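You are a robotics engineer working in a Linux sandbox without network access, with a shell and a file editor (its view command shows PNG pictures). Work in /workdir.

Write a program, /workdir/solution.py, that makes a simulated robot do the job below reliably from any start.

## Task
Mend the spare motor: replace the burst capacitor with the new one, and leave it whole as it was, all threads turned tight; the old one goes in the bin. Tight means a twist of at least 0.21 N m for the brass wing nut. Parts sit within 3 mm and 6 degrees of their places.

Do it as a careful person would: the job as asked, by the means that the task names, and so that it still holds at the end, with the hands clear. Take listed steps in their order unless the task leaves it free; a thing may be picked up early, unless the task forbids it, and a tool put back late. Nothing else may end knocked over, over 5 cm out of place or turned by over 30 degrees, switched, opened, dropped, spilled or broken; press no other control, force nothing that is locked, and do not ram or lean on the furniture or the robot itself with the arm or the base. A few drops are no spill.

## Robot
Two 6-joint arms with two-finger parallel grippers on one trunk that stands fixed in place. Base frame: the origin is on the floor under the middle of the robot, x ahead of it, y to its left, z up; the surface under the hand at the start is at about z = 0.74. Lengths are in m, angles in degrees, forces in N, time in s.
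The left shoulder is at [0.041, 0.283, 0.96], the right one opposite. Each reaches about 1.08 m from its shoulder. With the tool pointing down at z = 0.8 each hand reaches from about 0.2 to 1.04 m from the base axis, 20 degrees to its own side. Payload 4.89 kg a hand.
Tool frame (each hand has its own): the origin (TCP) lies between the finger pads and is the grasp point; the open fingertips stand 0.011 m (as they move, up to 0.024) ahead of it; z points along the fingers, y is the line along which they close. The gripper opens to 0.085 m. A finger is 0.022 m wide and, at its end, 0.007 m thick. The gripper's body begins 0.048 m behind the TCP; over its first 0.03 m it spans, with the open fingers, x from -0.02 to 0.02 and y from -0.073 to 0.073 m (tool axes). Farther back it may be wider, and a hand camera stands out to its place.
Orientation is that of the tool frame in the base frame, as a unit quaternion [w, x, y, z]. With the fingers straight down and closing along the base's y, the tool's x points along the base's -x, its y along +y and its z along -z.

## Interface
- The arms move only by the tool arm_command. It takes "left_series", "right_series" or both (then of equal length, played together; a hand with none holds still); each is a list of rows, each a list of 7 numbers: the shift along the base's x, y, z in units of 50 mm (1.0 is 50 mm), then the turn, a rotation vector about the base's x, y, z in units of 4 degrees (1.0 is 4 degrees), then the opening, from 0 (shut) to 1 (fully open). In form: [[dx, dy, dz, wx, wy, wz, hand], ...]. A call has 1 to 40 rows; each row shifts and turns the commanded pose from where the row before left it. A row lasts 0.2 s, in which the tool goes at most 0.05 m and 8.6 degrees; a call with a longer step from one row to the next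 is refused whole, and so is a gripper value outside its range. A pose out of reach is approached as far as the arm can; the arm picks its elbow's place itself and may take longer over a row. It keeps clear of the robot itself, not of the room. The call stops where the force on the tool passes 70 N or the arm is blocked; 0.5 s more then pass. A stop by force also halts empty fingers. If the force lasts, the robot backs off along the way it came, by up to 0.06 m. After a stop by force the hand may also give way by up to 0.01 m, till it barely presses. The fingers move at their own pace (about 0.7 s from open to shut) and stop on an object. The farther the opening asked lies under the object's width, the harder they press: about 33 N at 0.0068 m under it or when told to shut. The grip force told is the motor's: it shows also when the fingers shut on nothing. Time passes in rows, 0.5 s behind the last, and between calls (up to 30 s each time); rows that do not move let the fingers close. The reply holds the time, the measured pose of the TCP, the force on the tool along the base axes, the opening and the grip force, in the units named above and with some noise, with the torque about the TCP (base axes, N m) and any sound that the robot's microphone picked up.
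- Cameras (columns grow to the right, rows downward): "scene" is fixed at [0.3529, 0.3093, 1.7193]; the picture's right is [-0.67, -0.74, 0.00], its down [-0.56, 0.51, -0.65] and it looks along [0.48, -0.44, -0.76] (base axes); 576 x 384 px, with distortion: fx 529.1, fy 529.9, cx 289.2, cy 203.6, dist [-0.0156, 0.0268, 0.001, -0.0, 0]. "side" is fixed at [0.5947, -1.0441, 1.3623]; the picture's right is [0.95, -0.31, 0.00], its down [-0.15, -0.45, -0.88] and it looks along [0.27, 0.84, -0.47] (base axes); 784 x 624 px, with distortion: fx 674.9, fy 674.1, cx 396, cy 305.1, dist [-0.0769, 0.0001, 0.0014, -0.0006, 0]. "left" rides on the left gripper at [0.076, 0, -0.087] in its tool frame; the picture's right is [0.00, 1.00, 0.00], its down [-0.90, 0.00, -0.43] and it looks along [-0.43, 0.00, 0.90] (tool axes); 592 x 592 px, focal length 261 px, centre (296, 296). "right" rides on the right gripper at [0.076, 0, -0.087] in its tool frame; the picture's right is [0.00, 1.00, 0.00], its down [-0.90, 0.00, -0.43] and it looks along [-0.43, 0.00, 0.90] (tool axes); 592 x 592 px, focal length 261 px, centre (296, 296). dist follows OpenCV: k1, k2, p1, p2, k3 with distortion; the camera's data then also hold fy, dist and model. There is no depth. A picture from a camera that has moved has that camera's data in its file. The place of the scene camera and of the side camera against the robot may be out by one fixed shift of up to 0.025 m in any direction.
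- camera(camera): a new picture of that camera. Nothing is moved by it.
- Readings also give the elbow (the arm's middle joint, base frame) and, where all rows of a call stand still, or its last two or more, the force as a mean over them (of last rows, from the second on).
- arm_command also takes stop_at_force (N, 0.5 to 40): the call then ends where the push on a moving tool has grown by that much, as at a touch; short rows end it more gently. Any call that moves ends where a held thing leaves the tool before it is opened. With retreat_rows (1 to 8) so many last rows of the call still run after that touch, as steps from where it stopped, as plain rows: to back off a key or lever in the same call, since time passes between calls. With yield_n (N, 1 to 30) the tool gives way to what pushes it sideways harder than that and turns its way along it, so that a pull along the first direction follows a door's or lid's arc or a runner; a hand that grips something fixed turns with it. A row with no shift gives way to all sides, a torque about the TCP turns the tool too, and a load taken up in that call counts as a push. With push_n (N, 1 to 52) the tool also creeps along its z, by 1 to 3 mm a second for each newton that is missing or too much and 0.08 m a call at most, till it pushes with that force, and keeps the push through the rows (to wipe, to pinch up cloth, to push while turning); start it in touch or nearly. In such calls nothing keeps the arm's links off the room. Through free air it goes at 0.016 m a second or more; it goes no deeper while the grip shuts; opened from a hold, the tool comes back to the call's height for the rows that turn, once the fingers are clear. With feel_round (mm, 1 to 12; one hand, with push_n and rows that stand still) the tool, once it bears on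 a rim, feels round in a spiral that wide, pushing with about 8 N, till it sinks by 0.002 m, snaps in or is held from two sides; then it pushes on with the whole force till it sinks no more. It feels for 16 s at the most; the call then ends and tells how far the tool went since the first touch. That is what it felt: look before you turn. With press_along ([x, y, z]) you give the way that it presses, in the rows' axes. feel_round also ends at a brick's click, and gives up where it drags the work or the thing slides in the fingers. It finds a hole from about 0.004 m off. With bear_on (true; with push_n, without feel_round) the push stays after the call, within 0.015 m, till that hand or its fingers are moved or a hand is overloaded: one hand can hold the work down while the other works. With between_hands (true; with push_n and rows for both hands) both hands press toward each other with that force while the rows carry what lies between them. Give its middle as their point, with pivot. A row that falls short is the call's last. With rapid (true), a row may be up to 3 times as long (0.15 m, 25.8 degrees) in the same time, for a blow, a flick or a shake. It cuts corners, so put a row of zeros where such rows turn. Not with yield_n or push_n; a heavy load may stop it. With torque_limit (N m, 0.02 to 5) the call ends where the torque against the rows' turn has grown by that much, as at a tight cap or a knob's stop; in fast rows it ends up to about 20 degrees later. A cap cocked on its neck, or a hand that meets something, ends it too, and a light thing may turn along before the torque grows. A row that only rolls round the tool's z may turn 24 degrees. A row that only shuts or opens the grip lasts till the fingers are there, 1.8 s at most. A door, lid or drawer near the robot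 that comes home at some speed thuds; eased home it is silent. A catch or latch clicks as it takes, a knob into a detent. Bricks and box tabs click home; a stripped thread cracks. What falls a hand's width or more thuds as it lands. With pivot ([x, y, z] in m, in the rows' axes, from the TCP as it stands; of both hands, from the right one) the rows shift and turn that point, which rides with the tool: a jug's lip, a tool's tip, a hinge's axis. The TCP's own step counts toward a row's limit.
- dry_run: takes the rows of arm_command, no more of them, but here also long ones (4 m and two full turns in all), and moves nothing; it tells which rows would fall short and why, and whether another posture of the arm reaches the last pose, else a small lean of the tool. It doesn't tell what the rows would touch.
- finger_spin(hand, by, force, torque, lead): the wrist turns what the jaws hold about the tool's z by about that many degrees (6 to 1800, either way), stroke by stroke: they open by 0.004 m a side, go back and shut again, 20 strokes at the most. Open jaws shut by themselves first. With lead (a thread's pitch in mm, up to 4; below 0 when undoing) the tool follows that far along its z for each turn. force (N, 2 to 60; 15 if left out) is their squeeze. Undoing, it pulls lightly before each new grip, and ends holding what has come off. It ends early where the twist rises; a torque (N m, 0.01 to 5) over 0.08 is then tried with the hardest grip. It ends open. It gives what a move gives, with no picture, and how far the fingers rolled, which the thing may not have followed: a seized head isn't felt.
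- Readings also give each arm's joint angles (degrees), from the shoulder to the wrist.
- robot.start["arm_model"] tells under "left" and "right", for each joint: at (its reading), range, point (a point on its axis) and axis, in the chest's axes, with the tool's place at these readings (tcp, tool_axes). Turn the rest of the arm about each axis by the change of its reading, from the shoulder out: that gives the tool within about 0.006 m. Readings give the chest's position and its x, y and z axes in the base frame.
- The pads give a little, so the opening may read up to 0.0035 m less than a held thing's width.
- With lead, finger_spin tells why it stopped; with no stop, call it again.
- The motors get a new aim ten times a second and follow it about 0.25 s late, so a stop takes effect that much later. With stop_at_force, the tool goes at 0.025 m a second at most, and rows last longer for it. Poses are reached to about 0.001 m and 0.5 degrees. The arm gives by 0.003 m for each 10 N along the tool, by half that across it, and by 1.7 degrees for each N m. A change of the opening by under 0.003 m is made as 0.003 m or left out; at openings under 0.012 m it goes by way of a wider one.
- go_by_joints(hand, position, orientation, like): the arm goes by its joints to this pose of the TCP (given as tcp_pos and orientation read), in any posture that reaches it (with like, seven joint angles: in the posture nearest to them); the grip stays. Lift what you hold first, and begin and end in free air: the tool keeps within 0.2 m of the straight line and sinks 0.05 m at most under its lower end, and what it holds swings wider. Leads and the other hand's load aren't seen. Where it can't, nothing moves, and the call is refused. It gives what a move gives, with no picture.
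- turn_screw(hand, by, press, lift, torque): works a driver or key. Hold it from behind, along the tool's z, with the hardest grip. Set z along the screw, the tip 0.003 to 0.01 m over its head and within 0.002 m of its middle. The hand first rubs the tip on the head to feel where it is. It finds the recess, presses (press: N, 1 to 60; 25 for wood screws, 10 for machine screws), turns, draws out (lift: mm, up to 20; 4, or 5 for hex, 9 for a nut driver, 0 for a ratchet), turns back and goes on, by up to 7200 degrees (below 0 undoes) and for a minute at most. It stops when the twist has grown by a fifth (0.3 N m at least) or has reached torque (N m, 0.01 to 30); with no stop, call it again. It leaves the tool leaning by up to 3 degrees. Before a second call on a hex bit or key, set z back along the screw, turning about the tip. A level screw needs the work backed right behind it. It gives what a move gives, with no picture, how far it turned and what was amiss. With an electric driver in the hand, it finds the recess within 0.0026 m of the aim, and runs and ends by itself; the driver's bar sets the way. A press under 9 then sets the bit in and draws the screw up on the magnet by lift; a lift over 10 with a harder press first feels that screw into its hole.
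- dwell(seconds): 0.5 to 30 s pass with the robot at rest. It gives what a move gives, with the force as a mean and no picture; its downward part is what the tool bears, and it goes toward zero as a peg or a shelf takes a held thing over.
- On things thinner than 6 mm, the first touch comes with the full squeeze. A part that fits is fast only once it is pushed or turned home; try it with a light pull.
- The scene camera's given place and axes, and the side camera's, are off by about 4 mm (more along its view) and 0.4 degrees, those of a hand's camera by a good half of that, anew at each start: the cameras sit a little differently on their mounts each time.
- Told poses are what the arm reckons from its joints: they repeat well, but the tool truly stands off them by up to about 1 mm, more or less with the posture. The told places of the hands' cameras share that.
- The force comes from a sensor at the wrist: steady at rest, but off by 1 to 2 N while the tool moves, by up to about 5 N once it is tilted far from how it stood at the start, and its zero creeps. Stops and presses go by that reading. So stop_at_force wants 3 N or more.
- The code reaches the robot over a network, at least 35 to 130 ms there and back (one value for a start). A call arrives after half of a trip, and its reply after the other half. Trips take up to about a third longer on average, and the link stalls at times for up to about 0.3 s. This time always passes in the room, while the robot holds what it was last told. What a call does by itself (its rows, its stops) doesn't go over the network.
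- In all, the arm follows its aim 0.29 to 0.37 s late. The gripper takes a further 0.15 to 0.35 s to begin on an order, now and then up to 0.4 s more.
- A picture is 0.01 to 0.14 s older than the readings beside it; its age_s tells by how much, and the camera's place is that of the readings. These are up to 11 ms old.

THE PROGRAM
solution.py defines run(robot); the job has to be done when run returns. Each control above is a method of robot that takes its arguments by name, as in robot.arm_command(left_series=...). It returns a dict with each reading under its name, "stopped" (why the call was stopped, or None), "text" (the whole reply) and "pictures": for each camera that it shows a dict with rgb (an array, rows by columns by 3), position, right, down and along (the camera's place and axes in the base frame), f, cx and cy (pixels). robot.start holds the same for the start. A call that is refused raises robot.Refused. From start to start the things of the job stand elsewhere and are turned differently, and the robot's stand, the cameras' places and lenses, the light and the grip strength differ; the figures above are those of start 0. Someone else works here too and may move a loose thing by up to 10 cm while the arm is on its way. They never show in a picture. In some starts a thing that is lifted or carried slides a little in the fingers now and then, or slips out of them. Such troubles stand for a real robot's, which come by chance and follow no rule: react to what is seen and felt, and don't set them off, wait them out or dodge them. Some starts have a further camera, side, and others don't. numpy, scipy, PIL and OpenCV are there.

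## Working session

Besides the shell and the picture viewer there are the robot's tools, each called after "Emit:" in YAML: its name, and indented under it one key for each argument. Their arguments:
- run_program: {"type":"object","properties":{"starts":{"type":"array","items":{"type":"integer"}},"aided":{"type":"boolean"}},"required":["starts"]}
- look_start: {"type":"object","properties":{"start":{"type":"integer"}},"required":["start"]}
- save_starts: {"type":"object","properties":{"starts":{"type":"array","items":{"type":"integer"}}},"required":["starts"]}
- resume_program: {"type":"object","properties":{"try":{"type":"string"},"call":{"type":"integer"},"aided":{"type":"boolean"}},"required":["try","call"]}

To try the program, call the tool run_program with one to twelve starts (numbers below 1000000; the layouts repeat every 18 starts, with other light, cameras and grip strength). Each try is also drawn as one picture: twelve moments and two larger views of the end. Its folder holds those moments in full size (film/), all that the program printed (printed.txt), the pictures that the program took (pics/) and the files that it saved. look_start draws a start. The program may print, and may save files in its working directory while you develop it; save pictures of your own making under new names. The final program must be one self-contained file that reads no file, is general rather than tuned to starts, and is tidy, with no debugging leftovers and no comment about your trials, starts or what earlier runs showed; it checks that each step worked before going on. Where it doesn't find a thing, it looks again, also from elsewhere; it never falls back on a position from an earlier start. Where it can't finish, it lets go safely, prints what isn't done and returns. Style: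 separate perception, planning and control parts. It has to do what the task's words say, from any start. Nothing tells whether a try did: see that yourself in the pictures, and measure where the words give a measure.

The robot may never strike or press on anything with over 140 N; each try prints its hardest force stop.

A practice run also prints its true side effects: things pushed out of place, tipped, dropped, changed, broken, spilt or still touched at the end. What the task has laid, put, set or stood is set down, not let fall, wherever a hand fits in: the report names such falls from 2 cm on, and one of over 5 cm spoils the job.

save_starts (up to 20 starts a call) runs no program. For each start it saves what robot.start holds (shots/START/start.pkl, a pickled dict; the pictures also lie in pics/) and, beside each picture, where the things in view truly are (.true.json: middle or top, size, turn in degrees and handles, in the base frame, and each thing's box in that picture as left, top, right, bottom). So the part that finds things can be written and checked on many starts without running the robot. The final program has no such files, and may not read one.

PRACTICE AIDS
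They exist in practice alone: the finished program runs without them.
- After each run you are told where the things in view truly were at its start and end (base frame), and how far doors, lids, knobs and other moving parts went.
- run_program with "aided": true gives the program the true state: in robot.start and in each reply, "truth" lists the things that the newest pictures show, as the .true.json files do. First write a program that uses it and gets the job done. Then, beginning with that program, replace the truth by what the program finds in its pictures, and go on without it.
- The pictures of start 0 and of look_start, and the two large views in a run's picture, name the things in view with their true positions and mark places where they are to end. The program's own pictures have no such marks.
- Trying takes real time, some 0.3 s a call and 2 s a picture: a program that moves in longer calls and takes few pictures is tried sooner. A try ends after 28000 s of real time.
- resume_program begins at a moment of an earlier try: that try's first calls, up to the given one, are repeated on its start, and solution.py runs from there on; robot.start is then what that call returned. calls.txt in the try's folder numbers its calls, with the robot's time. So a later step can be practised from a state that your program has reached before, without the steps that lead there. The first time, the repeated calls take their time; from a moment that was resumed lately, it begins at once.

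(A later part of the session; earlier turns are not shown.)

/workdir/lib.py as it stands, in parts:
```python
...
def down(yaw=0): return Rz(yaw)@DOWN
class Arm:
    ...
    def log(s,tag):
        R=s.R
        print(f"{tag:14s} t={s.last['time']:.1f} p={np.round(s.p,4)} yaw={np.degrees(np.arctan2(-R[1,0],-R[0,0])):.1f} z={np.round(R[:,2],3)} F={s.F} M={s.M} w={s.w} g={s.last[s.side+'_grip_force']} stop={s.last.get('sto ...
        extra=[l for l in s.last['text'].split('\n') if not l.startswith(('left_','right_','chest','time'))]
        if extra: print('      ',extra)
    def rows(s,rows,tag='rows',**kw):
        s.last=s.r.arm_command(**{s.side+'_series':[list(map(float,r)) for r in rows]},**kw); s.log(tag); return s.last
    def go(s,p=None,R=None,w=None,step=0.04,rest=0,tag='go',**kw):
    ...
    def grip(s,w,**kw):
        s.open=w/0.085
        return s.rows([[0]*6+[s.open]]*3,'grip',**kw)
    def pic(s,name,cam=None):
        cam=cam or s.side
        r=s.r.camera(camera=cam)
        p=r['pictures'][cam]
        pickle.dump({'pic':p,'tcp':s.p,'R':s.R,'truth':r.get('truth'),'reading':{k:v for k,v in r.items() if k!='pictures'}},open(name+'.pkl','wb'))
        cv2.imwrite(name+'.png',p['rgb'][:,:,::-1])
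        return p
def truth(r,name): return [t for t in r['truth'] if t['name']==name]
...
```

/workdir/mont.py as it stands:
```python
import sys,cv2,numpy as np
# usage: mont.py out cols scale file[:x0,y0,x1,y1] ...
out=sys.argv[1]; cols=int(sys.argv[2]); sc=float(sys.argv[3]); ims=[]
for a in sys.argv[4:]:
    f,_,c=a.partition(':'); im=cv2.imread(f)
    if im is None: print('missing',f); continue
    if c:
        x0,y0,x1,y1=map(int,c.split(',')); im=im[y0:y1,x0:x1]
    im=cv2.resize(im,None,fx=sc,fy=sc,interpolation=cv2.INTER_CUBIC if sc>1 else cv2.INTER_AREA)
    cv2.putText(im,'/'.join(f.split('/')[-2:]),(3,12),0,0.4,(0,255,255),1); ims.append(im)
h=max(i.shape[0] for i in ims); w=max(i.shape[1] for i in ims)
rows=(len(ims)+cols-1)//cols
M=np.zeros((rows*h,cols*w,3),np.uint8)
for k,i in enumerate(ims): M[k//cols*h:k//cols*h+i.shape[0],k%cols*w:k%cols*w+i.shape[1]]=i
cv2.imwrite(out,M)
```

View /workdir/v/a.png

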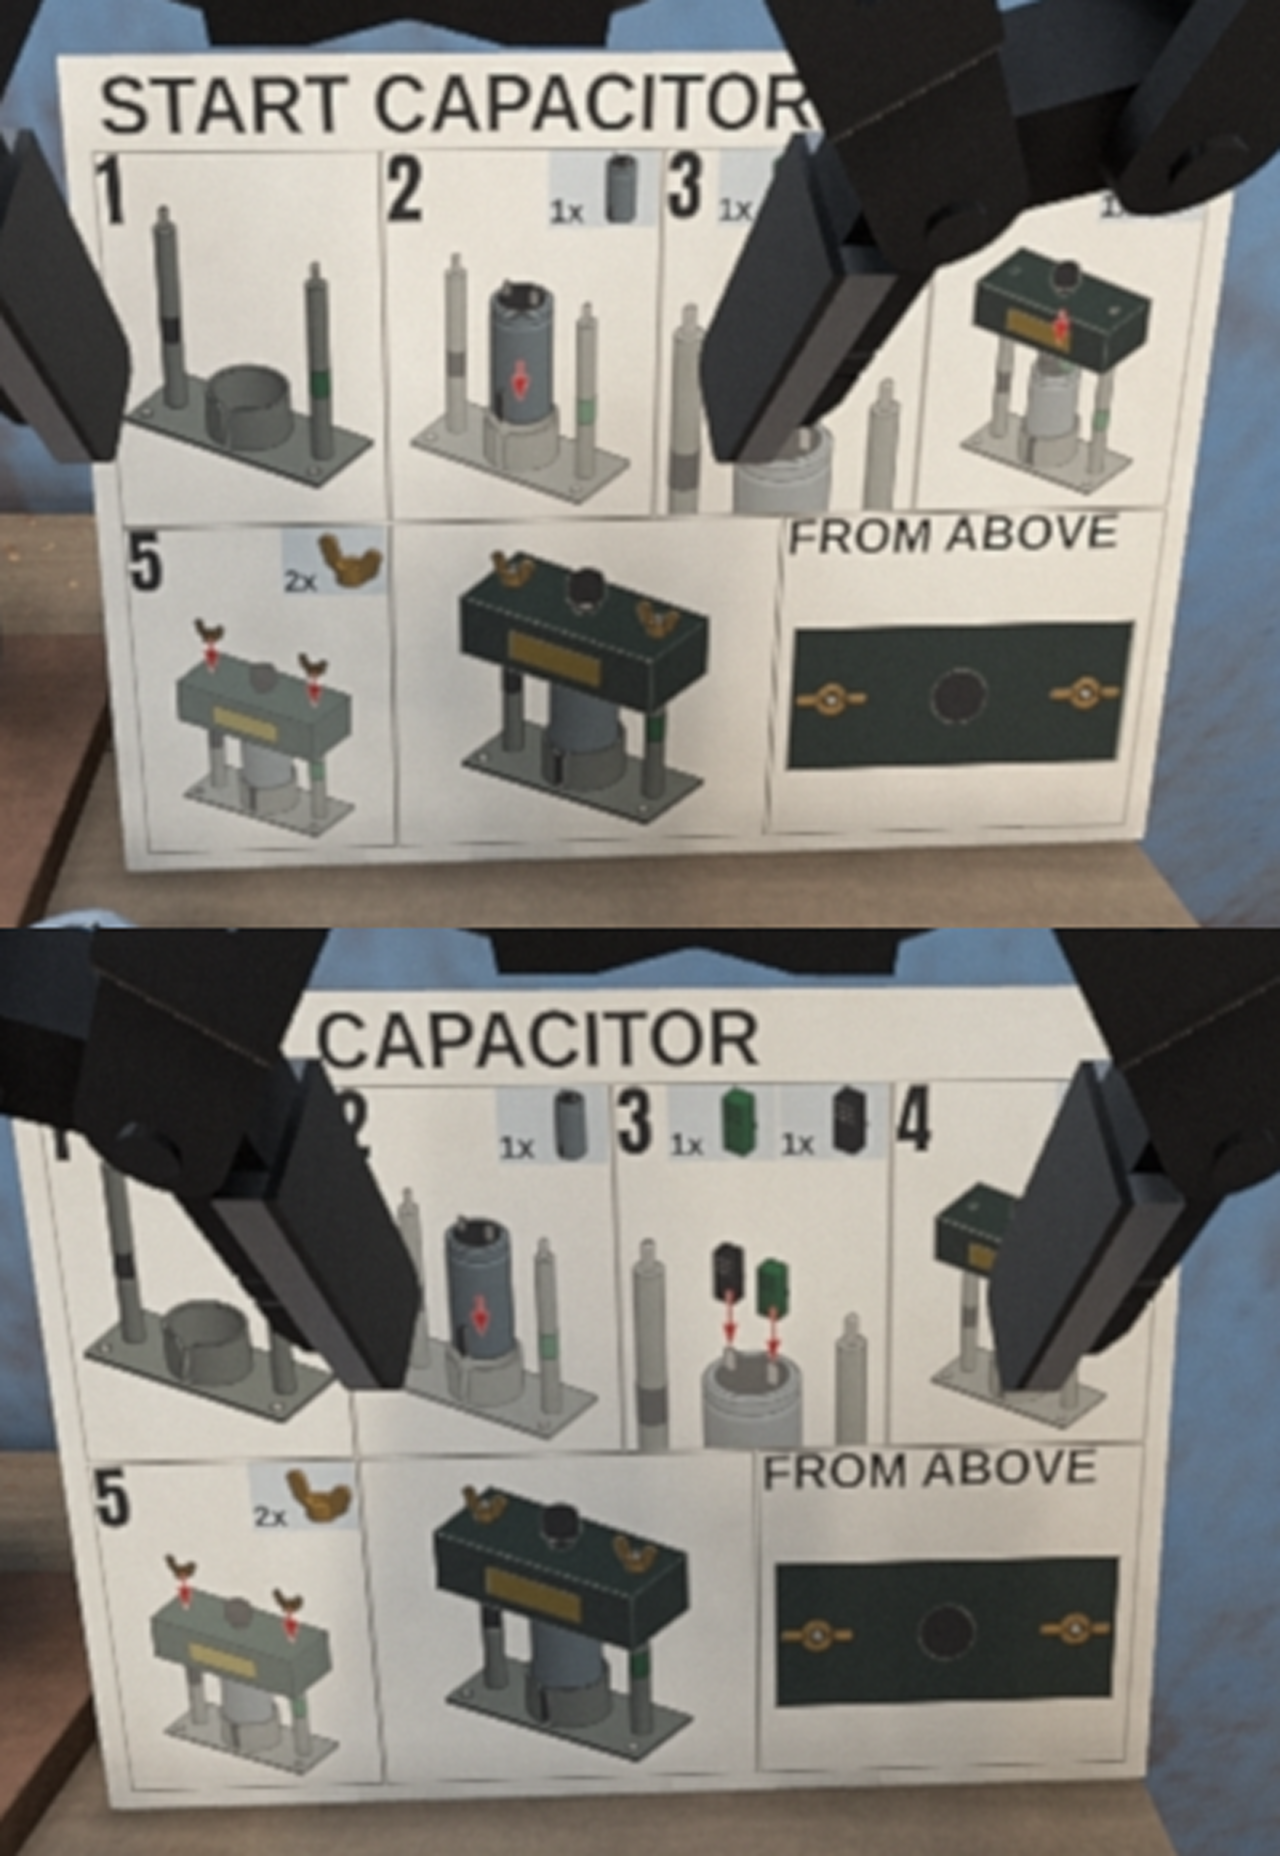

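View /workdir/v/b.png

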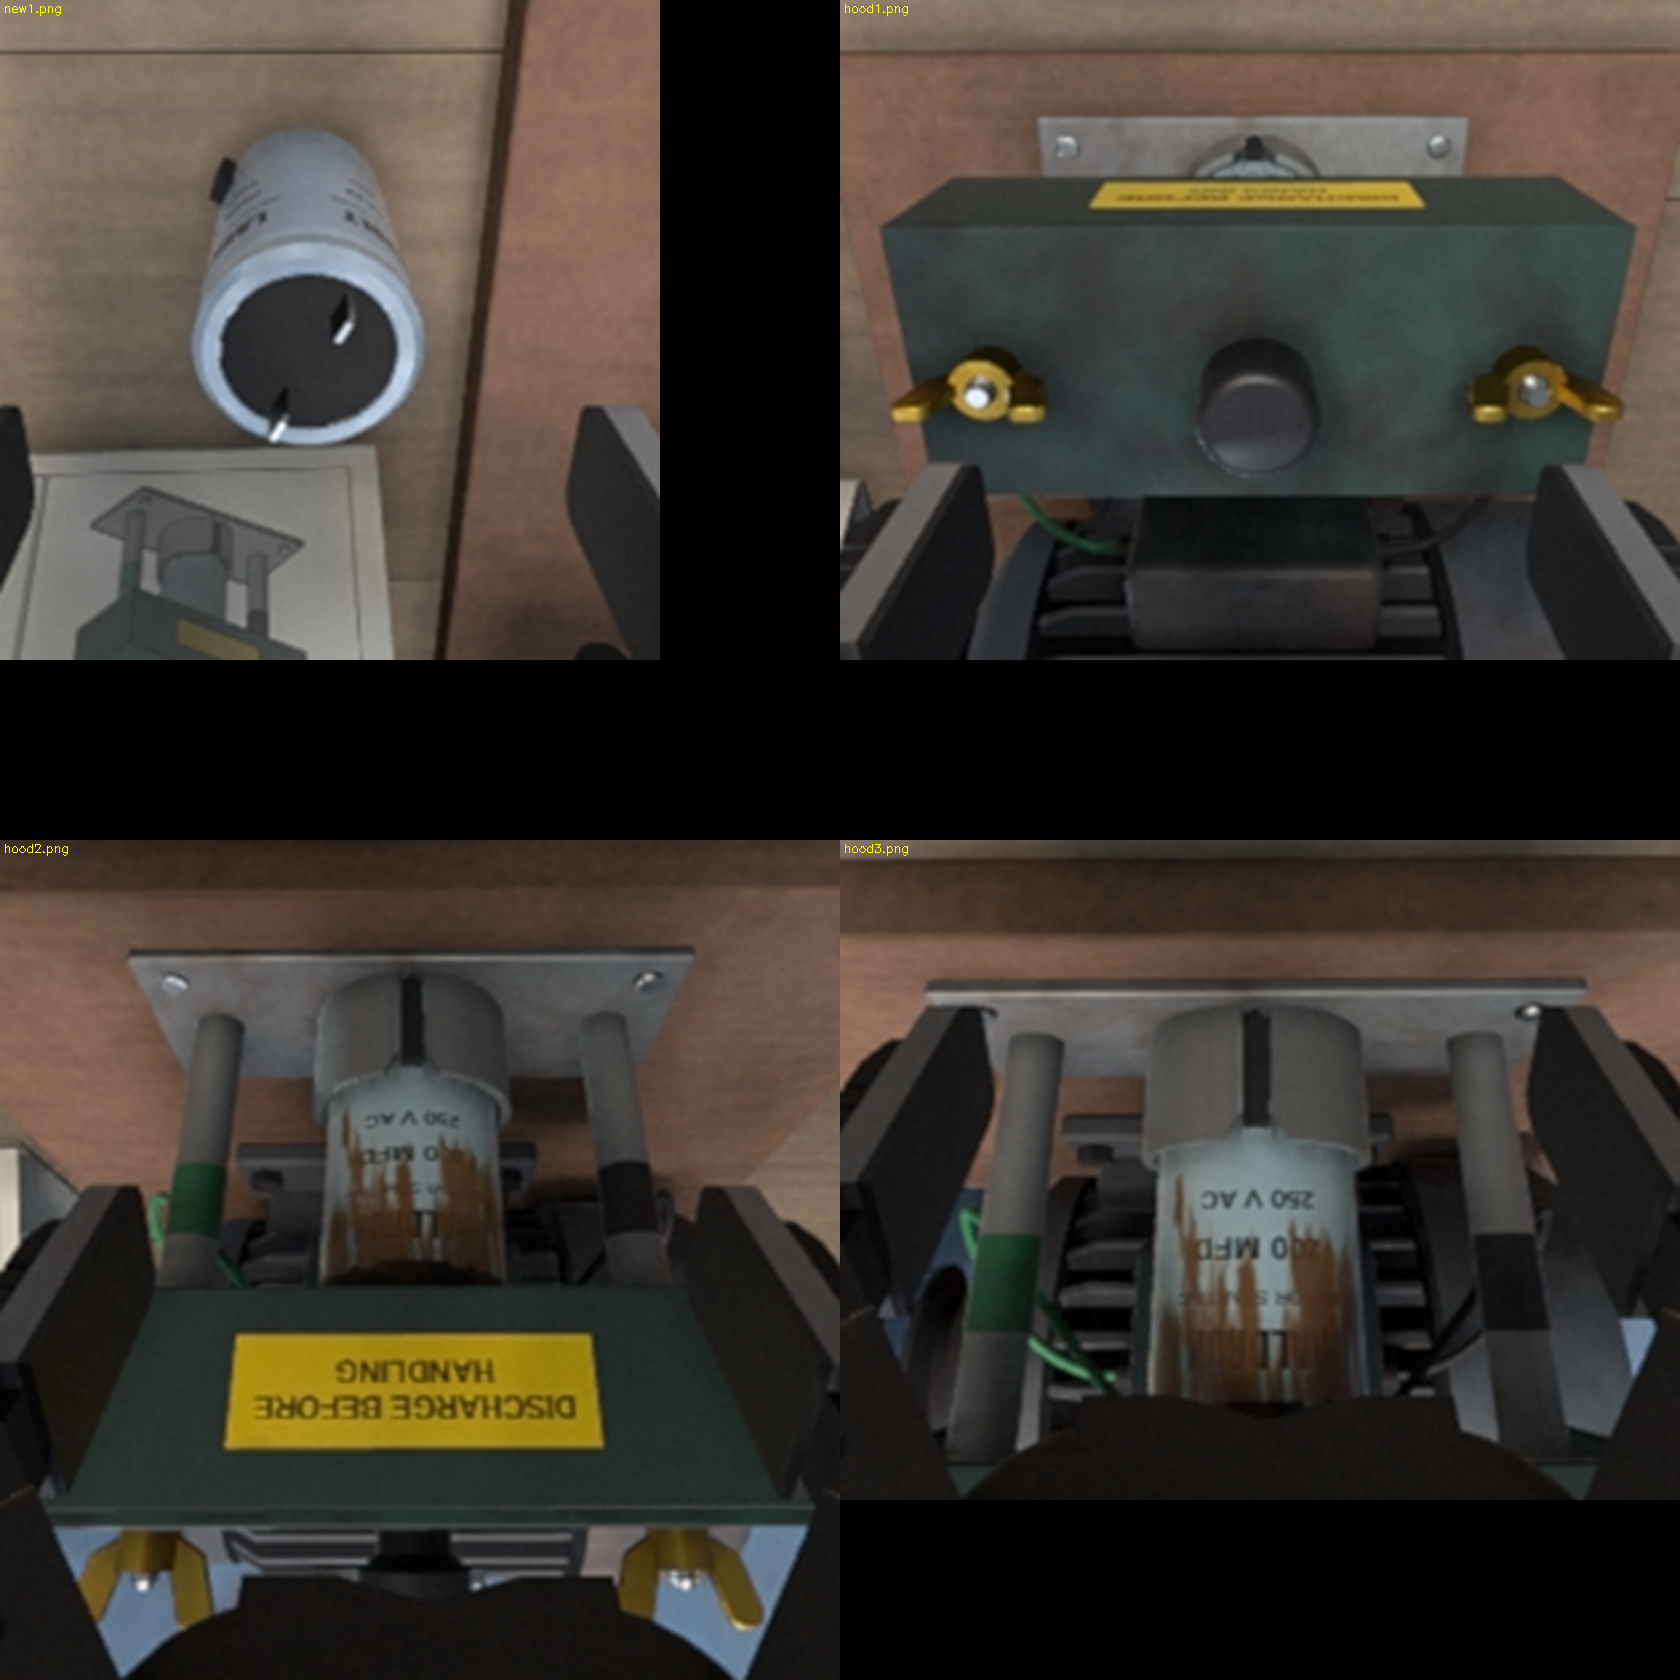

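```bash
cd /workdir; sed -i "s/if not l.startswith(('left_','right_','chest','time'))/if not l.startswith(('left_','right_','chest','time','right joints','left joints'))/" lib.py; cat > e2.py <<'E'
def run(robot):
    a=Arm(robot,'right')
    H=np.array(truth(robot.start,'green terminal hood')[0]['centre'])
    n=H+[0,-0.056,0]
    a.go([n[0],n[1],0.96],down(90),w=0.04)
    for k in range(3): a.rows([[0]*6+[a.open]],'zero')
    for k in range(3): a.rows([[0.0005/0.05,0,0,0,0,0,a.open]],'x+.5')
    for k in range(3): a.rows([[-0.0005/0.05,0,0,0,0,0,a.open]],'x-.5')
    for k in range(3): a.rows([[0,0.0005/0.05,0,0,0,0,a.open]],'y+.5')
    for k in range(3): a.rows([[0,-0.0005/0.05,0,0,0,0,a.open]],'y-.5')
    for k in range(4): a.go([n[0],n[1],0.96],down(90),rest=2)
    a.pic('n0')
    a.go([n[0],n[1],0.918],down(90),step=0.01,rest=2)
    a.go([n[0],n[1],0.918],down(90),step=0.01,rest=2)
    a.pic('n1')
    a.grip(0.0); a.pic('n2')
    a.last=robot.finger_spin(hand='right',by=-360,lead=-1.0); a.log('spin'); a.pic('n3')
    print(truth(a.last,'brass wing nut'))
    a.last=robot.finger_spin(hand='right',by=-1800,lead=-1.0); a.log('spin'); a.pic('n4')
    print(truth(a.last,'brass wing nut'))
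    a.pic('s','side')
E
cat lib.py e2.py > solution.py
```

```text
(no output)
```

Emit:
run_program:
  starts: [4]
  aided: true

```text
start 4: the program ran to its end; ended at 174 s after 31 calls; force stops 0; side effects: none; picture: runs/003_start4/film.png
truly, at the start (base frame, m): new capacitor middle [0.8, -0.256, 0.789], turned -29.0 degrees; green terminal hood middle [0.755, -0.05, 0.881], turned -90.0 degrees; brass wing nut middle [0.755, 0.006, 0.9], turned -90.0 degrees; brass wing nut middle [0.755, -0.106, 0.9], turned -90.0 degrees; burst capacitor middle [0.753, -0.05, 0.813], turned -90.0 degrees; scrap tray top [0.838, 0.278, 0.744], turned -89.0 degrees; green motor lead middle [0.81, -0.105, 0.829]; black motor lead middle [0.81, 0.004, 0.829]
truly, at the end (base frame, m): new capacitor middle [0.8, -0.256, 0.789], turned -29.0 degrees; green terminal hood middle [0.755, -0.05, 0.881], turned -90.0 degrees; brass wing nut middle [0.755, 0.006, 0.9], turned -90.0 degrees; brass wing nut middle [0.755, -0.106, 0.901], turned 77.0 degrees; burst capacitor middle [0.753, -0.05, 0.813], turned -90.0 degrees; scrap tray top [0.838, 0.278, 0.744], turned -89.0 degrees; green motor lead middle [0.81, -0.105, 0.829]; black motor lead middle [0.81, 0.004, 0.829]; capacitor leaflet middle [0.988, -0.436, 0.873], turned -88.0 degrees; bin middle [0.838, 0.278, 0.765], turned -89.0 degrees
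7 -0.5] M=[ 0.11 -0.03  0.  ] w=0.04 g=0.0 stop=None
y-.5           t=13.8 p=[ 0.7549 -0.1048  0.96  ] yaw=89.8 z=[-0.001 -0.001 -1.   ] F=[ 0.  -0.7 -0.4] M=[0.09 0.   0.  ] w=0.04 g=0.1 stop=None
y-.5           t=14.7 p=[ 0.7549 -0.1048  0.96  ] yaw=89.8 z=[-0.001 -0.001 -1.   ] F=[-0.1 -0.7 -0.4] M=[ 0.1  -0.02  0.  ] w=0.04 g=0.1 stop=None
y-.5           t=15.5 p=[ 0.7544 -0.1056  0.9599] yaw=89.8 z=[-0.001 -0.001 -1.   ] F=[ 0.2 -0.5 -0.2] M=[0.08 0.03 0.  ] w=0.04 g=0.1 stop=None
go             t=16.7 p=[ 0.7553 -0.1062  0.96  ] yaw=89.8 z=[-0.001 -0.001 -1.   ] F=[ 0.5 -0.3 -0.2] M=[ 0.04  0.06 -0.01] w=0.04 g=0.1 stop=None
go             t=17.9 p=[ 0.7553 -0.1062  0.96  ] yaw=90.3 z=[-0.001 -0.001 -1.   ] F=[ 0.3 -0.1  0.1] M=[0.01 0.04 0.  ] w=0.04 g=0.0 stop=None
go             t=19.1 p=[ 0.7553 -0.1063  0.9599] yaw=89.8 z=[ 0.003  0.006 -1.   ] F=[ 0.2 -0.1  0.4] M=[0.01 0.03 0.  ] w=0.04 g=0.1 stop=None
go             t=20.4 p=[ 0.7545 -0.1055  0.9597] yaw=90.3 z=[-0.001 -0.001 -1.   ] F=[ 0.3 -0.2 -0.3] M=[0.04 0.04 0.  ] w=0.04 g=0.1 stop=None
go             t=22.5 p=[ 0.755  -0.1059  0.9184] yaw=89.8 z=[-0.001 -0.001 -1.   ] F=[-0.1 -0.3 -0.1] M=[ 0.04 -0.02  0.  ] w=0.04 g=0.0 stop=None
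go             t=23.7 p=[ 0.755  -0.106   0.9185] yaw=89.8 z=[ 0.003  0.006 -1.   ] F=[ 0.6 -0.4  0.7] M=[0.07 0.07 0.01] w=0.04 g=0.2 stop=None
grip           t=25.6 p=[ 0.7554 -0.106   0.9185] yaw=89.8 z=[ 0.003  0.006 -1.   ] F=[ 2.6 -0.6  0.2] M=[ 0.09 -0.01  0.01] w=0.0128 g=32.5 stop=None
spin           t=101.3 p=[ 0.7552 -0.1072  0.9212] yaw=-129.9 z=[ 0.001 -0.006 -1.   ] F=[-0.4 -0.2  0.5] M=[ 0.02 -0.08 -0.01] w=0.0404 g=0.1 stop=None
       ['fingers rolled: -360.0', 'strokes: 6']
[{'name': 'brass wing nut', 'centre': [0.755, 0.006, 0.9], 'size': [0.03, 0.013, 0.018], 'yaw': -90.0, 'tilt': 0, 'foot_top_z': [0.891, 0.909]}, {'name': 'brass wing nut', 'centre': [0.755, -0.106, 0.901], 'size': [0.03, 0.013, 0.018], 'yaw': -150.0, 'tilt': 0, 'foot_top_z': [0.892, 0.91]}]
spin           t=173.5 p=[ 0.7555 -0.1068  0.9227] yaw=56.5 z=[-0.002 -0.01  -1.   ] F=[-0.2 -0.3  0. ] M=[ 0.04 -0.02  0.  ] w=0.0192 g=0.1 stop=None
       ['fingers rolled: -726.0', 'strokes: 8']
[{'name': 'brass wing nut', 'centre': [0.755, 0.006, 0.9], 'size': [0.03, 0.013, 0.018], 'yaw': -90.0, 'tilt': 0, 'foot_top_z': [0.891, 0.909]}, {'name': 'brass wing nut', 'centre': [0.755, -0.106, 0.901], 'size': [0.03, 0.013, 0.018], 'yaw': 77.0, 'tilt': 0, 'foot_top_z': [0.892, 0.91]}]
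```

```bash
cd /workdir; cat runs/003*/printed.txt; cd runs/003*; python3 ../../mont.py ../../v/a.png 3 2 n{0,1,2,3,4}.png:160,220,440,480
```

```text
go             t=3.2 p=[ 0.7543 -0.1056  0.96  ] yaw=89.7 z=[-0.001  0.001 -1.   ] F=[-0.2 -0.4  0.1] M=[ 0.04 -0.04  0.  ] w=0.04 g=0.1 stop=None
zero           t=4.0 p=[ 0.7543 -0.1056  0.9598] yaw=89.8 z=[-0.001 -0.001 -1.   ] F=[ 0.3 -0.4  0.1] M=[0.05 0.02 0.  ] w=0.04 g=0.0 stop=None
zero           t=4.8 p=[ 0.7543 -0.1056  0.9599] yaw=89.8 z=[-0.001 -0.001 -1.   ] F=[-0.1 -0.6 -0.1] M=[ 0.09 -0.03  0.  ] w=0.04 g=0.1 stop=None
zero           t=5.6 p=[ 0.7543 -0.1056  0.9599] yaw=89.8 z=[-0.001 -0.001 -1.   ] F=[-0.1 -0.3  0. ] M=[ 0.03 -0.02  0.  ] w=0.04 g=0.0 stop=None
x+.5           t=6.5 p=[ 0.7554 -0.1065  0.9601] yaw=89.8 z=[-0.001 -0.001 -1.   ] F=[ 0.1  0.  -0.2] M=[-0.01  0.01 -0.01] w=0.04 g=0.0 stop=None
x+.5           t=7.3 p=[ 0.7558 -0.1055  0.9596] yaw=89.8 z=[-0.001 -0.001 -1.   ] F=[-0.1 -0.6 -0.1] M=[ 0.08 -0.03  0.  ] w=0.04 g=0.0 stop=None
x+.5           t=8.1 p=[ 0.7565 -0.1062  0.9599] yaw=89.8 z=[-0.001 -0.001 -1.   ] F=[ 0.2 -0.3 -0.1] M=[0.05 0.02 0.  ] w=0.04 g=0.1 stop=None
x-.5           t=8.9 p=[ 0.7558 -0.1053  0.9597] yaw=89.8 z=[-0.001 -0.001 -1.   ] F=[-0.3 -0.5 -0.2] M=[ 0.08 -0.05  0.  ] w=0.04 g=0.0 stop=None
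x-.5           t=9.8 p=[ 0.7553 -0.1062  0.9599] yaw=89.8 z=[-0.001 -0.001 -1.   ] F=[ 0.1 -0.3 -0.2] M=[ 0.04  0.02 -0.01] w=0.04 g=0.1 stop=None
x-.5           t=10.6 p=[ 0.7553 -0.1062  0.9599] yaw=89.8 z=[-0.001 -0.001 -1.   ] F=[ 0.1 -0.3 -0.3] M=[ 0.05  0.01 -0.01] w=0.04 g=0.0 stop=None
y+.5           t=11.4 p=[ 0.7546 -0.1055  0.9598] yaw=89.8 z=[-0.001 -0.001 -1.   ] F=[-0.1 -0.4 -0.1] M=[ 0.07 -0.01 -0.01] w=0.04 g=0.1 stop=None
y+.5           t=12.2 p=[ 0.7549 -0.1048  0.9599] yaw=89.8 z=[-0.001 -0.001 -1.   ] F=[ 0.1 -0.5 -0.6] M=[0.07 0.02 0.  ] w=0.04 g=0.1 stop=None
y+.5           t=13.0 p=[ 0.7549 -0.1049  0.96  ] yaw=89.8 z=[-0.001 -0.001 -1.   ] F=[-0.2 -0.7 -0.5] M=[ 0.11 -0.03  0.  ] w=0.04 g=0.0 stop=None
y-.5           t=13.8 p=[ 0.7549 -0.1048  0.96  ] yaw=89.8 z=[-0.001 -0.001 -1.   ] F=[ 0.  -0.7 -0.4] M=[0.09 0.   0.  ] w=0.04 g=0.1 stop=None
y-.5           t=14.7 p=[ 0.7549 -0.1048  0.96  ] yaw=89.8 z=[-0.001 -0.001 -1.   ] F=[-0.1 -0.7 -0.4] M=[ 0.1  -0.02  0.  ] w=0.04 g=0.1 stop=None
y-.5           t=15.5 p=[ 0.7544 -0.1056  0.9599] yaw=89.8 z=[-0.001 -0.001 -1.   ] F=[ 0.2 -0.5 -0.2] M=[0.08 0.03 0.  ] w=0.04 g=0.1 stop=None
go             t=16.7 p=[ 0.7553 -0.1062  0.96  ] yaw=89.8 z=[-0.001 -0.001 -1.   ] F=[ 0.5 -0.3 -0.2] M=[ 0.04  0.06 -0.01] w=0.04 g=0.1 stop=None
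go             t=17.9 p=[ 0.7553 -0.1062  0.96  ] yaw=90.3 z=[-0.001 -0.001 -1.   ] F=[ 0.3 -0.1  0.1] M=[0.01 0.04 0.  ] w=0.04 g=0.0 stop=None
go             t=19.1 p=[ 0.7553 -0.1063  0.9599] yaw=89.8 z=[ 0.003  0.006 -1.   ] F=[ 0.2 -0.1  0.4] M=[0.01 0.03 0.  ] w=0.04 g=0.1 stop=None
go             t=20.4 p=[ 0.7545 -0.1055  0.9597] yaw=90.3 z=[-0.001 -0.001 -1.   ] F=[ 0.3 -0.2 -0.3] M=[0.04 0.04 0.  ] w=0.04 g=0.1 stop=None
go             t=22.5 p=[ 0.755  -0.1059  0.9184] yaw=89.8 z=[-0.001 -0.001 -1.   ] F=[-0.1 -0.3 -0.1] M=[ 0.04 -0.02  0.  ] w=0.04 g=0.0 stop=None
go             t=23.7 p=[ 0.755  -0.106   0.9185] yaw=89.8 z=[ 0.003  0.006 -1.   ] F=[ 0.6 -0.4  0.7] M=[0.07 0.07 0.01] w=0.04 g=0.2 stop=None
grip           t=25.6 p=[ 0.7554 -0.106   0.9185] yaw=89.8 z=[ 0.003  0.006 -1.   ] F=[ 2.6 -0.6  0.2] M=[ 0.09 -0.01  0.01] w=0.0128 g=32.5 stop=None
spin           t=101.3 p=[ 0.7552 -0.1072  0.9212] yaw=-129.9 z=[ 0.001 -0.006 -1.   ] F=[-0.4 -0.2  0.5] M=[ 0.02 -0.08 -0.01] w=0.0404 g=0.1 stop=None
       ['fingers rolled: -360.0', 'strokes: 6']
[{'name': 'brass wing nut', 'centre': [0.755, 0.006, 0.9], 'size': [0.03, 0.013, 0.018], 'yaw': -90.0, 'tilt': 0, 'foot_top_z': [0.891, 0.909]}, {'name': 'brass wing nut', 'centre': [0.755, -0.106, 0.901], 'size': [0.03, 0.013, 0.018], 'yaw': -150.0, 'tilt': 0, 'foot_top_z': [0.892, 0.91]}]
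spin           t=173.5 p=[ 0.7555 -0.1068  0.9227] yaw=56.5 z=[-0.002 -0.01  -1.   ] F=[-0.2 -0.3  0. ] M=[ 0.04 -0.02  0.  ] w=0.0192 g=0.1 stop=None
       ['fingers rolled: -726.0', 'strokes: 8']
[{'name': 'brass wing nut', 'centre': [0.755, 0.006, 0.9], 'size': [0.03, 0.013, 0.018], 'yaw': -90.0, 'tilt': 0, 'foot_top_z': [0.891, 0.909]}, {'name': 'brass wing nut', 'centre': [0.755, -0.106, 0.901], 'size': [0.03, 0.013, 0.018], 'yaw': 77.0, 'tilt': 0, 'foot_top_z': [0.892, 0.91]}]
```

View /workdir/v/a.png

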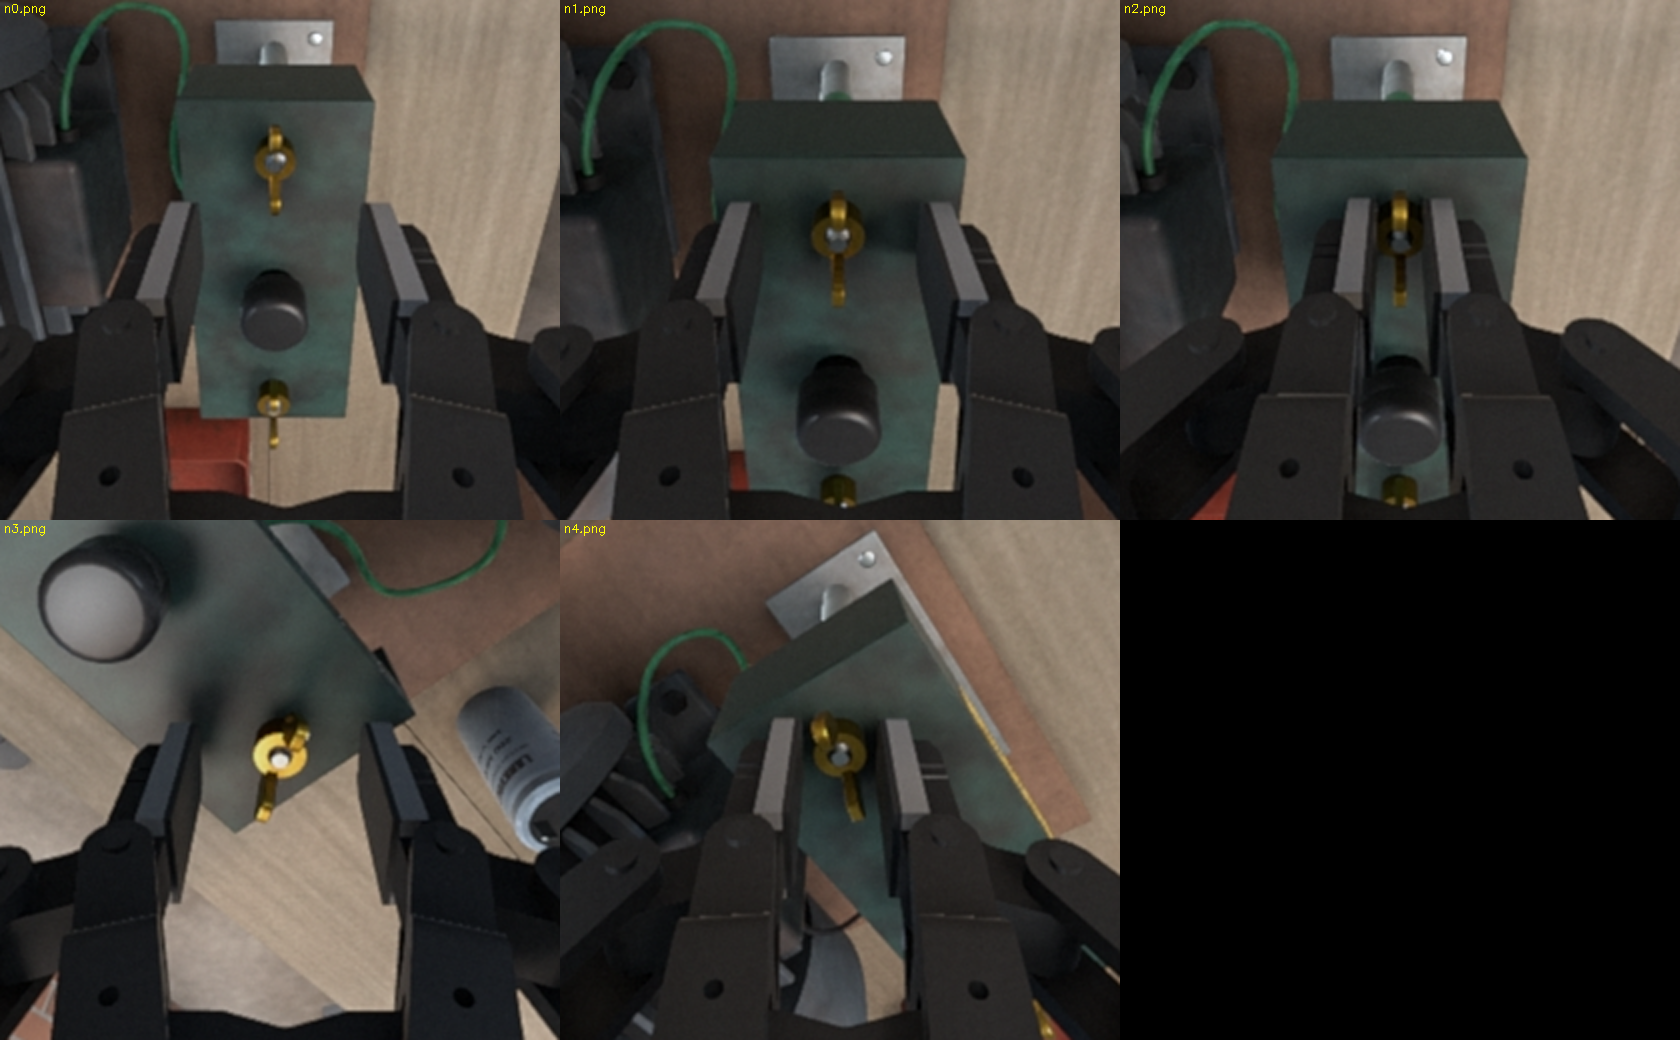

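```bash
cd /workdir; cat > lib.py <<'E'
import numpy as np, cv2, pickle
from scipy.spatial.transform import Rotation as Rot
np.set_printoptions(suppress=True,linewidth=200)
DOWN=np.array([[-1.,0,0],[0,1,0],[0,0,-1]])
def quat2R(q): return Rot.from_quat([q[1],q[2],q[3],q[0]]).as_matrix()
def Rz(d): return Rot.from_euler('z',d,degrees=True).as_matrix()
def Ry(d): return Rot.from_euler('y',d,degrees=True).as_matrix()
def Rx(d): return Rot.from_euler('x',d,degrees=True).as_matrix()
def down(yaw=0): return Rz(yaw)@DOWN
class Arm:
    def __init__(s,robot,side):
        s.r=robot; s.side=side; s.last=robot.start; s.open=min(1,robot.start[side+'_width']/0.085)
        if robot.start[side+'_grip_force']>5: s.open=0
        s.sync(); s.quiet=False
    def sync(s): s.cp=s.p; s.cR=s.R
    @property
    def p(s): return np.array(s.last[s.side+'_tcp_pos'])
    @property
    def R(s): return quat2R(s.last[s.side+'_orientation'])
    @property
    def F(s): return np.array(s.last[s.side+'_wrist_force'])
    @property
    def M(s): return np.array(s.last[s.side+'_moment'])
    @property
    def w(s): return s.last[s.side+'_width']
    @property
    def yaw(s): return np.degrees(np.arctan2(-s.R[1,0],-s.R[0,0]))
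    def log(s,tag):
        R=s.R
        if not s.quiet or s.last.get('stopped'): print(f"{tag:8s} t={s.last['time']:.0f} p={np.round(s.p*1000,1)} yaw={s.yaw:.1f} tilt={np.round(np.degrees(R[:2,2]),1)} F={s.F} M={s.M} w={s.w*1000:.1f} g={s.last[s.side+'_grip_force']}",s.last.get('stopped') or '')
        extra=[l for l in s.last['text'].split('\n') if not l.startswith(('left_','right_','chest','time','right joints','left joints','stopped'))]
        if extra: print('      ',extra)
    def rows(s,rows,tag='rows',**kw):
        s.last=s.r.arm_command(**{s.side+'_series':[list(map(float,r)) for r in rows]},**kw); s.log(tag)
        for r in rows:
            s.cp=s.cp+np.array(r[:3])*0.05; s.cR=Rot.from_rotvec(np.array(r[3:6])*4,degrees=True).as_matrix()@s.cR
        if s.last['stopped'] or 'push_n' in kw or 'yield_n' in kw: s.sync()
        return s.last
    def go(s,p=None,R=None,w=None,step=0.04,rest=0,tag='go',**kw):
        if w is not None: s.open=w/0.085
        d=np.zeros(3) if p is None else np.array(p)-s.cp
        rv=np.zeros(3) if R is None else Rot.from_matrix(R@s.cR.T).as_rotvec(degrees=True)
        n=int(max(1,np.ceil(np.linalg.norm(d)/step),np.ceil(np.linalg.norm(rv)/8)))
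        rows=[[*(d/n/0.05),*(rv/n/4),s.open]]*n+[[0]*6+[s.open]]*rest
        while rows:
            s.rows(rows[:40],tag,**kw); rows=rows[40:]
            if s.last['stopped']: break
        return s.last
    def roll(s,deg,dz=0,rate=20,tag='roll',rest=0,**kw):
        n=int(np.ceil(abs(deg)/rate)); ax=-s.cR[:,2]
        return s.rows([[0,0,dz/n/0.05,*(ax*deg/n/4),s.open]]*n+[[0]*6+[s.open]]*rest,tag,**kw)
    def by(s,d,**kw): return s.go(s.cp+np.array(d),**kw)
    def grip(s,w,**kw):
        s.open=w/0.085
        return s.rows([[0]*6+[s.open]]*3,'grip',**kw)
    def pic(s,name,cam=None):
        cam=cam or s.side
        r=s.r.camera(camera=cam); s.last=r
        p=r['pictures'][cam]
        pickle.dump({'pic':p,'tcp':s.p,'R':s.R,'truth':r.get('truth'),'reading':{k:v for k,v in r.items() if k!='pictures'}},open(name+'.pkl','wb'))
        cv2.imwrite(name+'.png',p['rgb'][:,:,::-1])
        return p
def truth(r,name): return [t for t in r['truth'] if t['name']==name]
def tp(r,*names):
    for t in r['truth']:
        if not names or any(n in t['name'] for n in names): print('   T',t['name'],t.get('centre',t.get('top')),t.get('size',''),'yaw',t.get('yaw'),'tilt',t.get('tilt'),t.get('foot_top_z',''),t.get('corners',''))
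CAMP=np.array([0.076,0,-0.087]); CAMA=np.array([-0.43,0,0.903])
def view(target,dist,R):
    return np.array(target)-R@(CAMA*dist)-R@CAMP
E
cat > e3.py <<'E'
def run(robot):
    a=Arm(robot,'right')
    H=np.array(truth(robot.start,'green terminal hood')[0]['centre'])
    n=H+[0,-0.056,0]
    a.go([n[0],n[1],0.96],down(-90),w=0.04)
    a.go([n[0],n[1],0.918],step=0.01,rest=2)
    for k in range(24):
        a.quiet=False
        a.grip(0.0)
        if k==0:
            for j in range(6): a.roll(5,rest=2)
            a.roll(150,dz=0.0005,rest=2)
        else: a.roll(180,dz=0.0005,rest=2)
        f0=a.F[2]
        a.by([0,0,0.002],rest=2,tag='pull'); f1=a.F[2]
        print(k,f1-f0,[ (t['centre'],t['yaw'],t['tilt']) for t in truth(a.last,'brass wing nut') if t['centre'][1]<H[1]])
        if f1-f0>-2: break
        a.quiet=True
        a.by([0,0,-0.002])
        a.grip(0.04)
        a.roll(-180)
    a.pic('n0')
    a.by([0,0,0.02],step=0.005); a.pic('n1'); tp(a.last,'nut')
    a.by([0,0,0.02],step=0.005); a.pic('n2')
    a.pic('s','side')
E
cat lib.py e3.py > solution.py
```

```text
(no output)
```

Emit:
run_program:
  starts: [4]
  aided: true

```text
start 4: the program crashed; ended at 166 s after 90 calls; force stops 0; side effects: start nut is still touched; picture: runs/004_start4/film.png
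truly, at the start (base frame, m): new capacitor middle [0.8, -0.256, 0.789], turned -29.0 degrees; green terminal hood middle [0.755, -0.05, 0.881], turned -90.0 degrees; brass wing nut middle [0.755, 0.006, 0.9], turned -90.0 degrees; brass wing nut middle [0.755, -0.106, 0.9], turned -90.0 degrees; burst capacitor middle [0.753, -0.05, 0.813], turned -90.0 degrees; scrap tray top [0.838, 0.278, 0.744], turned -89.0 degrees; green motor lead middle [0.81, -0.105, 0.829]; black motor lead middle [0.81, 0.004, 0.829]
truly, at the end (base frame, m): new capacitor middle [0.8, -0.256, 0.789], turned -29.0 degrees; green terminal hood middle [0.755, -0.05, 0.881], turned -90.0 degrees; brass wing nut middle [0.755, 0.006, 0.9], turned -90.0 degrees; brass wing nut middle [0.755, -0.106, 0.907], turned -90.0 degrees; burst capacitor middle [0.753, -0.05, 0.813], turned -90.0 degrees; scrap tray top [0.838, 0.278, 0.744], turned -89.0 degrees; green motor lead middle [0.81, -0.105, 0.829]; black motor lead middle [0.81, 0.004, 0.829]; capacitor leaflet middle [0.988, -0.436, 0.873], turned -88.0 degrees; bin middle [0.838, 0.278, 0.765], turned -89.0 degrees
=120 p=[ 755.3 -106.9  929.9] yaw=90.4 tilt=[-0.1 -0.1] F=[ 0.2 -4.2  2.2] M=[ 0.05  0.01 -0.04] w=3.2 g=28.8 
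9 -4.0 [([0.755, -0.106, 0.905], -90.0, 0)]
grip     t=127 p=[ 755.2 -105.8  929.2] yaw=-90.2 tilt=[0.4 0.1] F=[ 0.  -0.5  4.5] M=[ 0.08 -0.04 -0.02] w=3.2 g=29.0 
roll     t=130 p=[ 755.2 -108.2  929.7] yaw=89.6 tilt=[ 0.2 -0.4] F=[ 0.5 -7.9  4.8] M=[-0.01 -0.01 -0.03] w=3.2 g=28.6 
pull     t=132 p=[ 755.3 -108.2  929.8] yaw=89.6 tilt=[ 0.2 -0.5] F=[ 0.8 -6.8  0.8] M=[ 0.    0.   -0.03] w=3.2 g=28.8 
10 -4.0 [([0.755, -0.106, 0.905], 90.0, 0)]
grip     t=139 p=[ 755.1 -105.8  930. ] yaw=-90.3 tilt=[ 0.2 -0.2] F=[ 1.3 -0.8  4. ] M=[0.09 0.03 0.  ] w=3.2 g=28.2 
roll     t=142 p=[ 755.4 -107.9  930.3] yaw=89.6 tilt=[ 0.1 -0.2] F=[-0.5 -7.   4.4] M=[ 0.01 -0.1  -0.02] w=3.2 g=28.2 
pull     t=143 p=[ 755.3 -107.9  930.3] yaw=89.7 tilt=[ 0.2 -0.3] F=[ 2.1 -3.8 -0.2] M=[ 0.   -0.11 -0.01] w=3.2 g=28.8 
11 -4.6000000000000005 [([0.755, -0.106, 0.906], -90.0, 0)]
grip     t=151 p=[ 755.2 -105.8  930.5] yaw=-90.0 tilt=[ 0.2 -0.2] F=[0.3 0.  3.6] M=[0.   0.02 0.  ] w=3.2 g=28.2 
roll     t=153 p=[ 755.3 -107.6  930.3] yaw=89.8 tilt=[ 0.2 -0.2] F=[ 2.2 -4.7  2. ] M=[-0.03  0.01  0.01] w=3.2 g=28.1 
pull     t=155 p=[ 755.4 -107.6  930.8] yaw=89.9 tilt=[-0.  -0.2] F=[ 1.5 -3.1 -0.7] M=[-0.05  0.04  0.02] w=3.2 g=27.9 
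12 -2.7 [([0.755, -0.106, 0.906], 90.0, 0)]
grip     t=162 p=[ 755.  -105.8  930.1] yaw=-89.9 tilt=[0.3 0. ] F=[-0.1 -0.8  0.3] M=[0.1 0.  0. ] w=3.2 g=28.1 
roll     t=165 p=[ 755.  -107.8  930.1] yaw=90.4 tilt=[ 0.  -0.3] F=[ 1.9 -4.4 -0.2] M=[-0.09 -0.08 -0.01] w=3.2 g=28.4 
pull     t=166 p=[ 755.3 -107.8  931.6] yaw=90.4 tilt=[ 0.  -0.3] F=[ 2.7 -4.1 -0.4] M=[-0.15 -0.07  0.  ] w=3.2 g=29.0 
13 -0.2 [([0.755, -0.106, 0.907], -90.0, 0)]
Traceback (most recent call last):
  File "solution.py", line 91, in run
    a.pic('n0')
    ~~~~~^^^^^^
  File "solution.py", line 60, in pic
    pickle.dump({'pic':p,'tcp':s.p,'R':s.R,'truth':r.get('truth'),'reading':{k:v for k,v in r.items() if k!='pictures'}},open(name+'.pkl','wb'))
                               ^^^
  File "solution.py", line 17, in p
    def p(s): return np.array(s.last[s.side+'_tcp_pos'])
                              ~~~~~~^^^^^^^^^^^^^^^^^^^
KeyError: 'right_tcp_pos'
```

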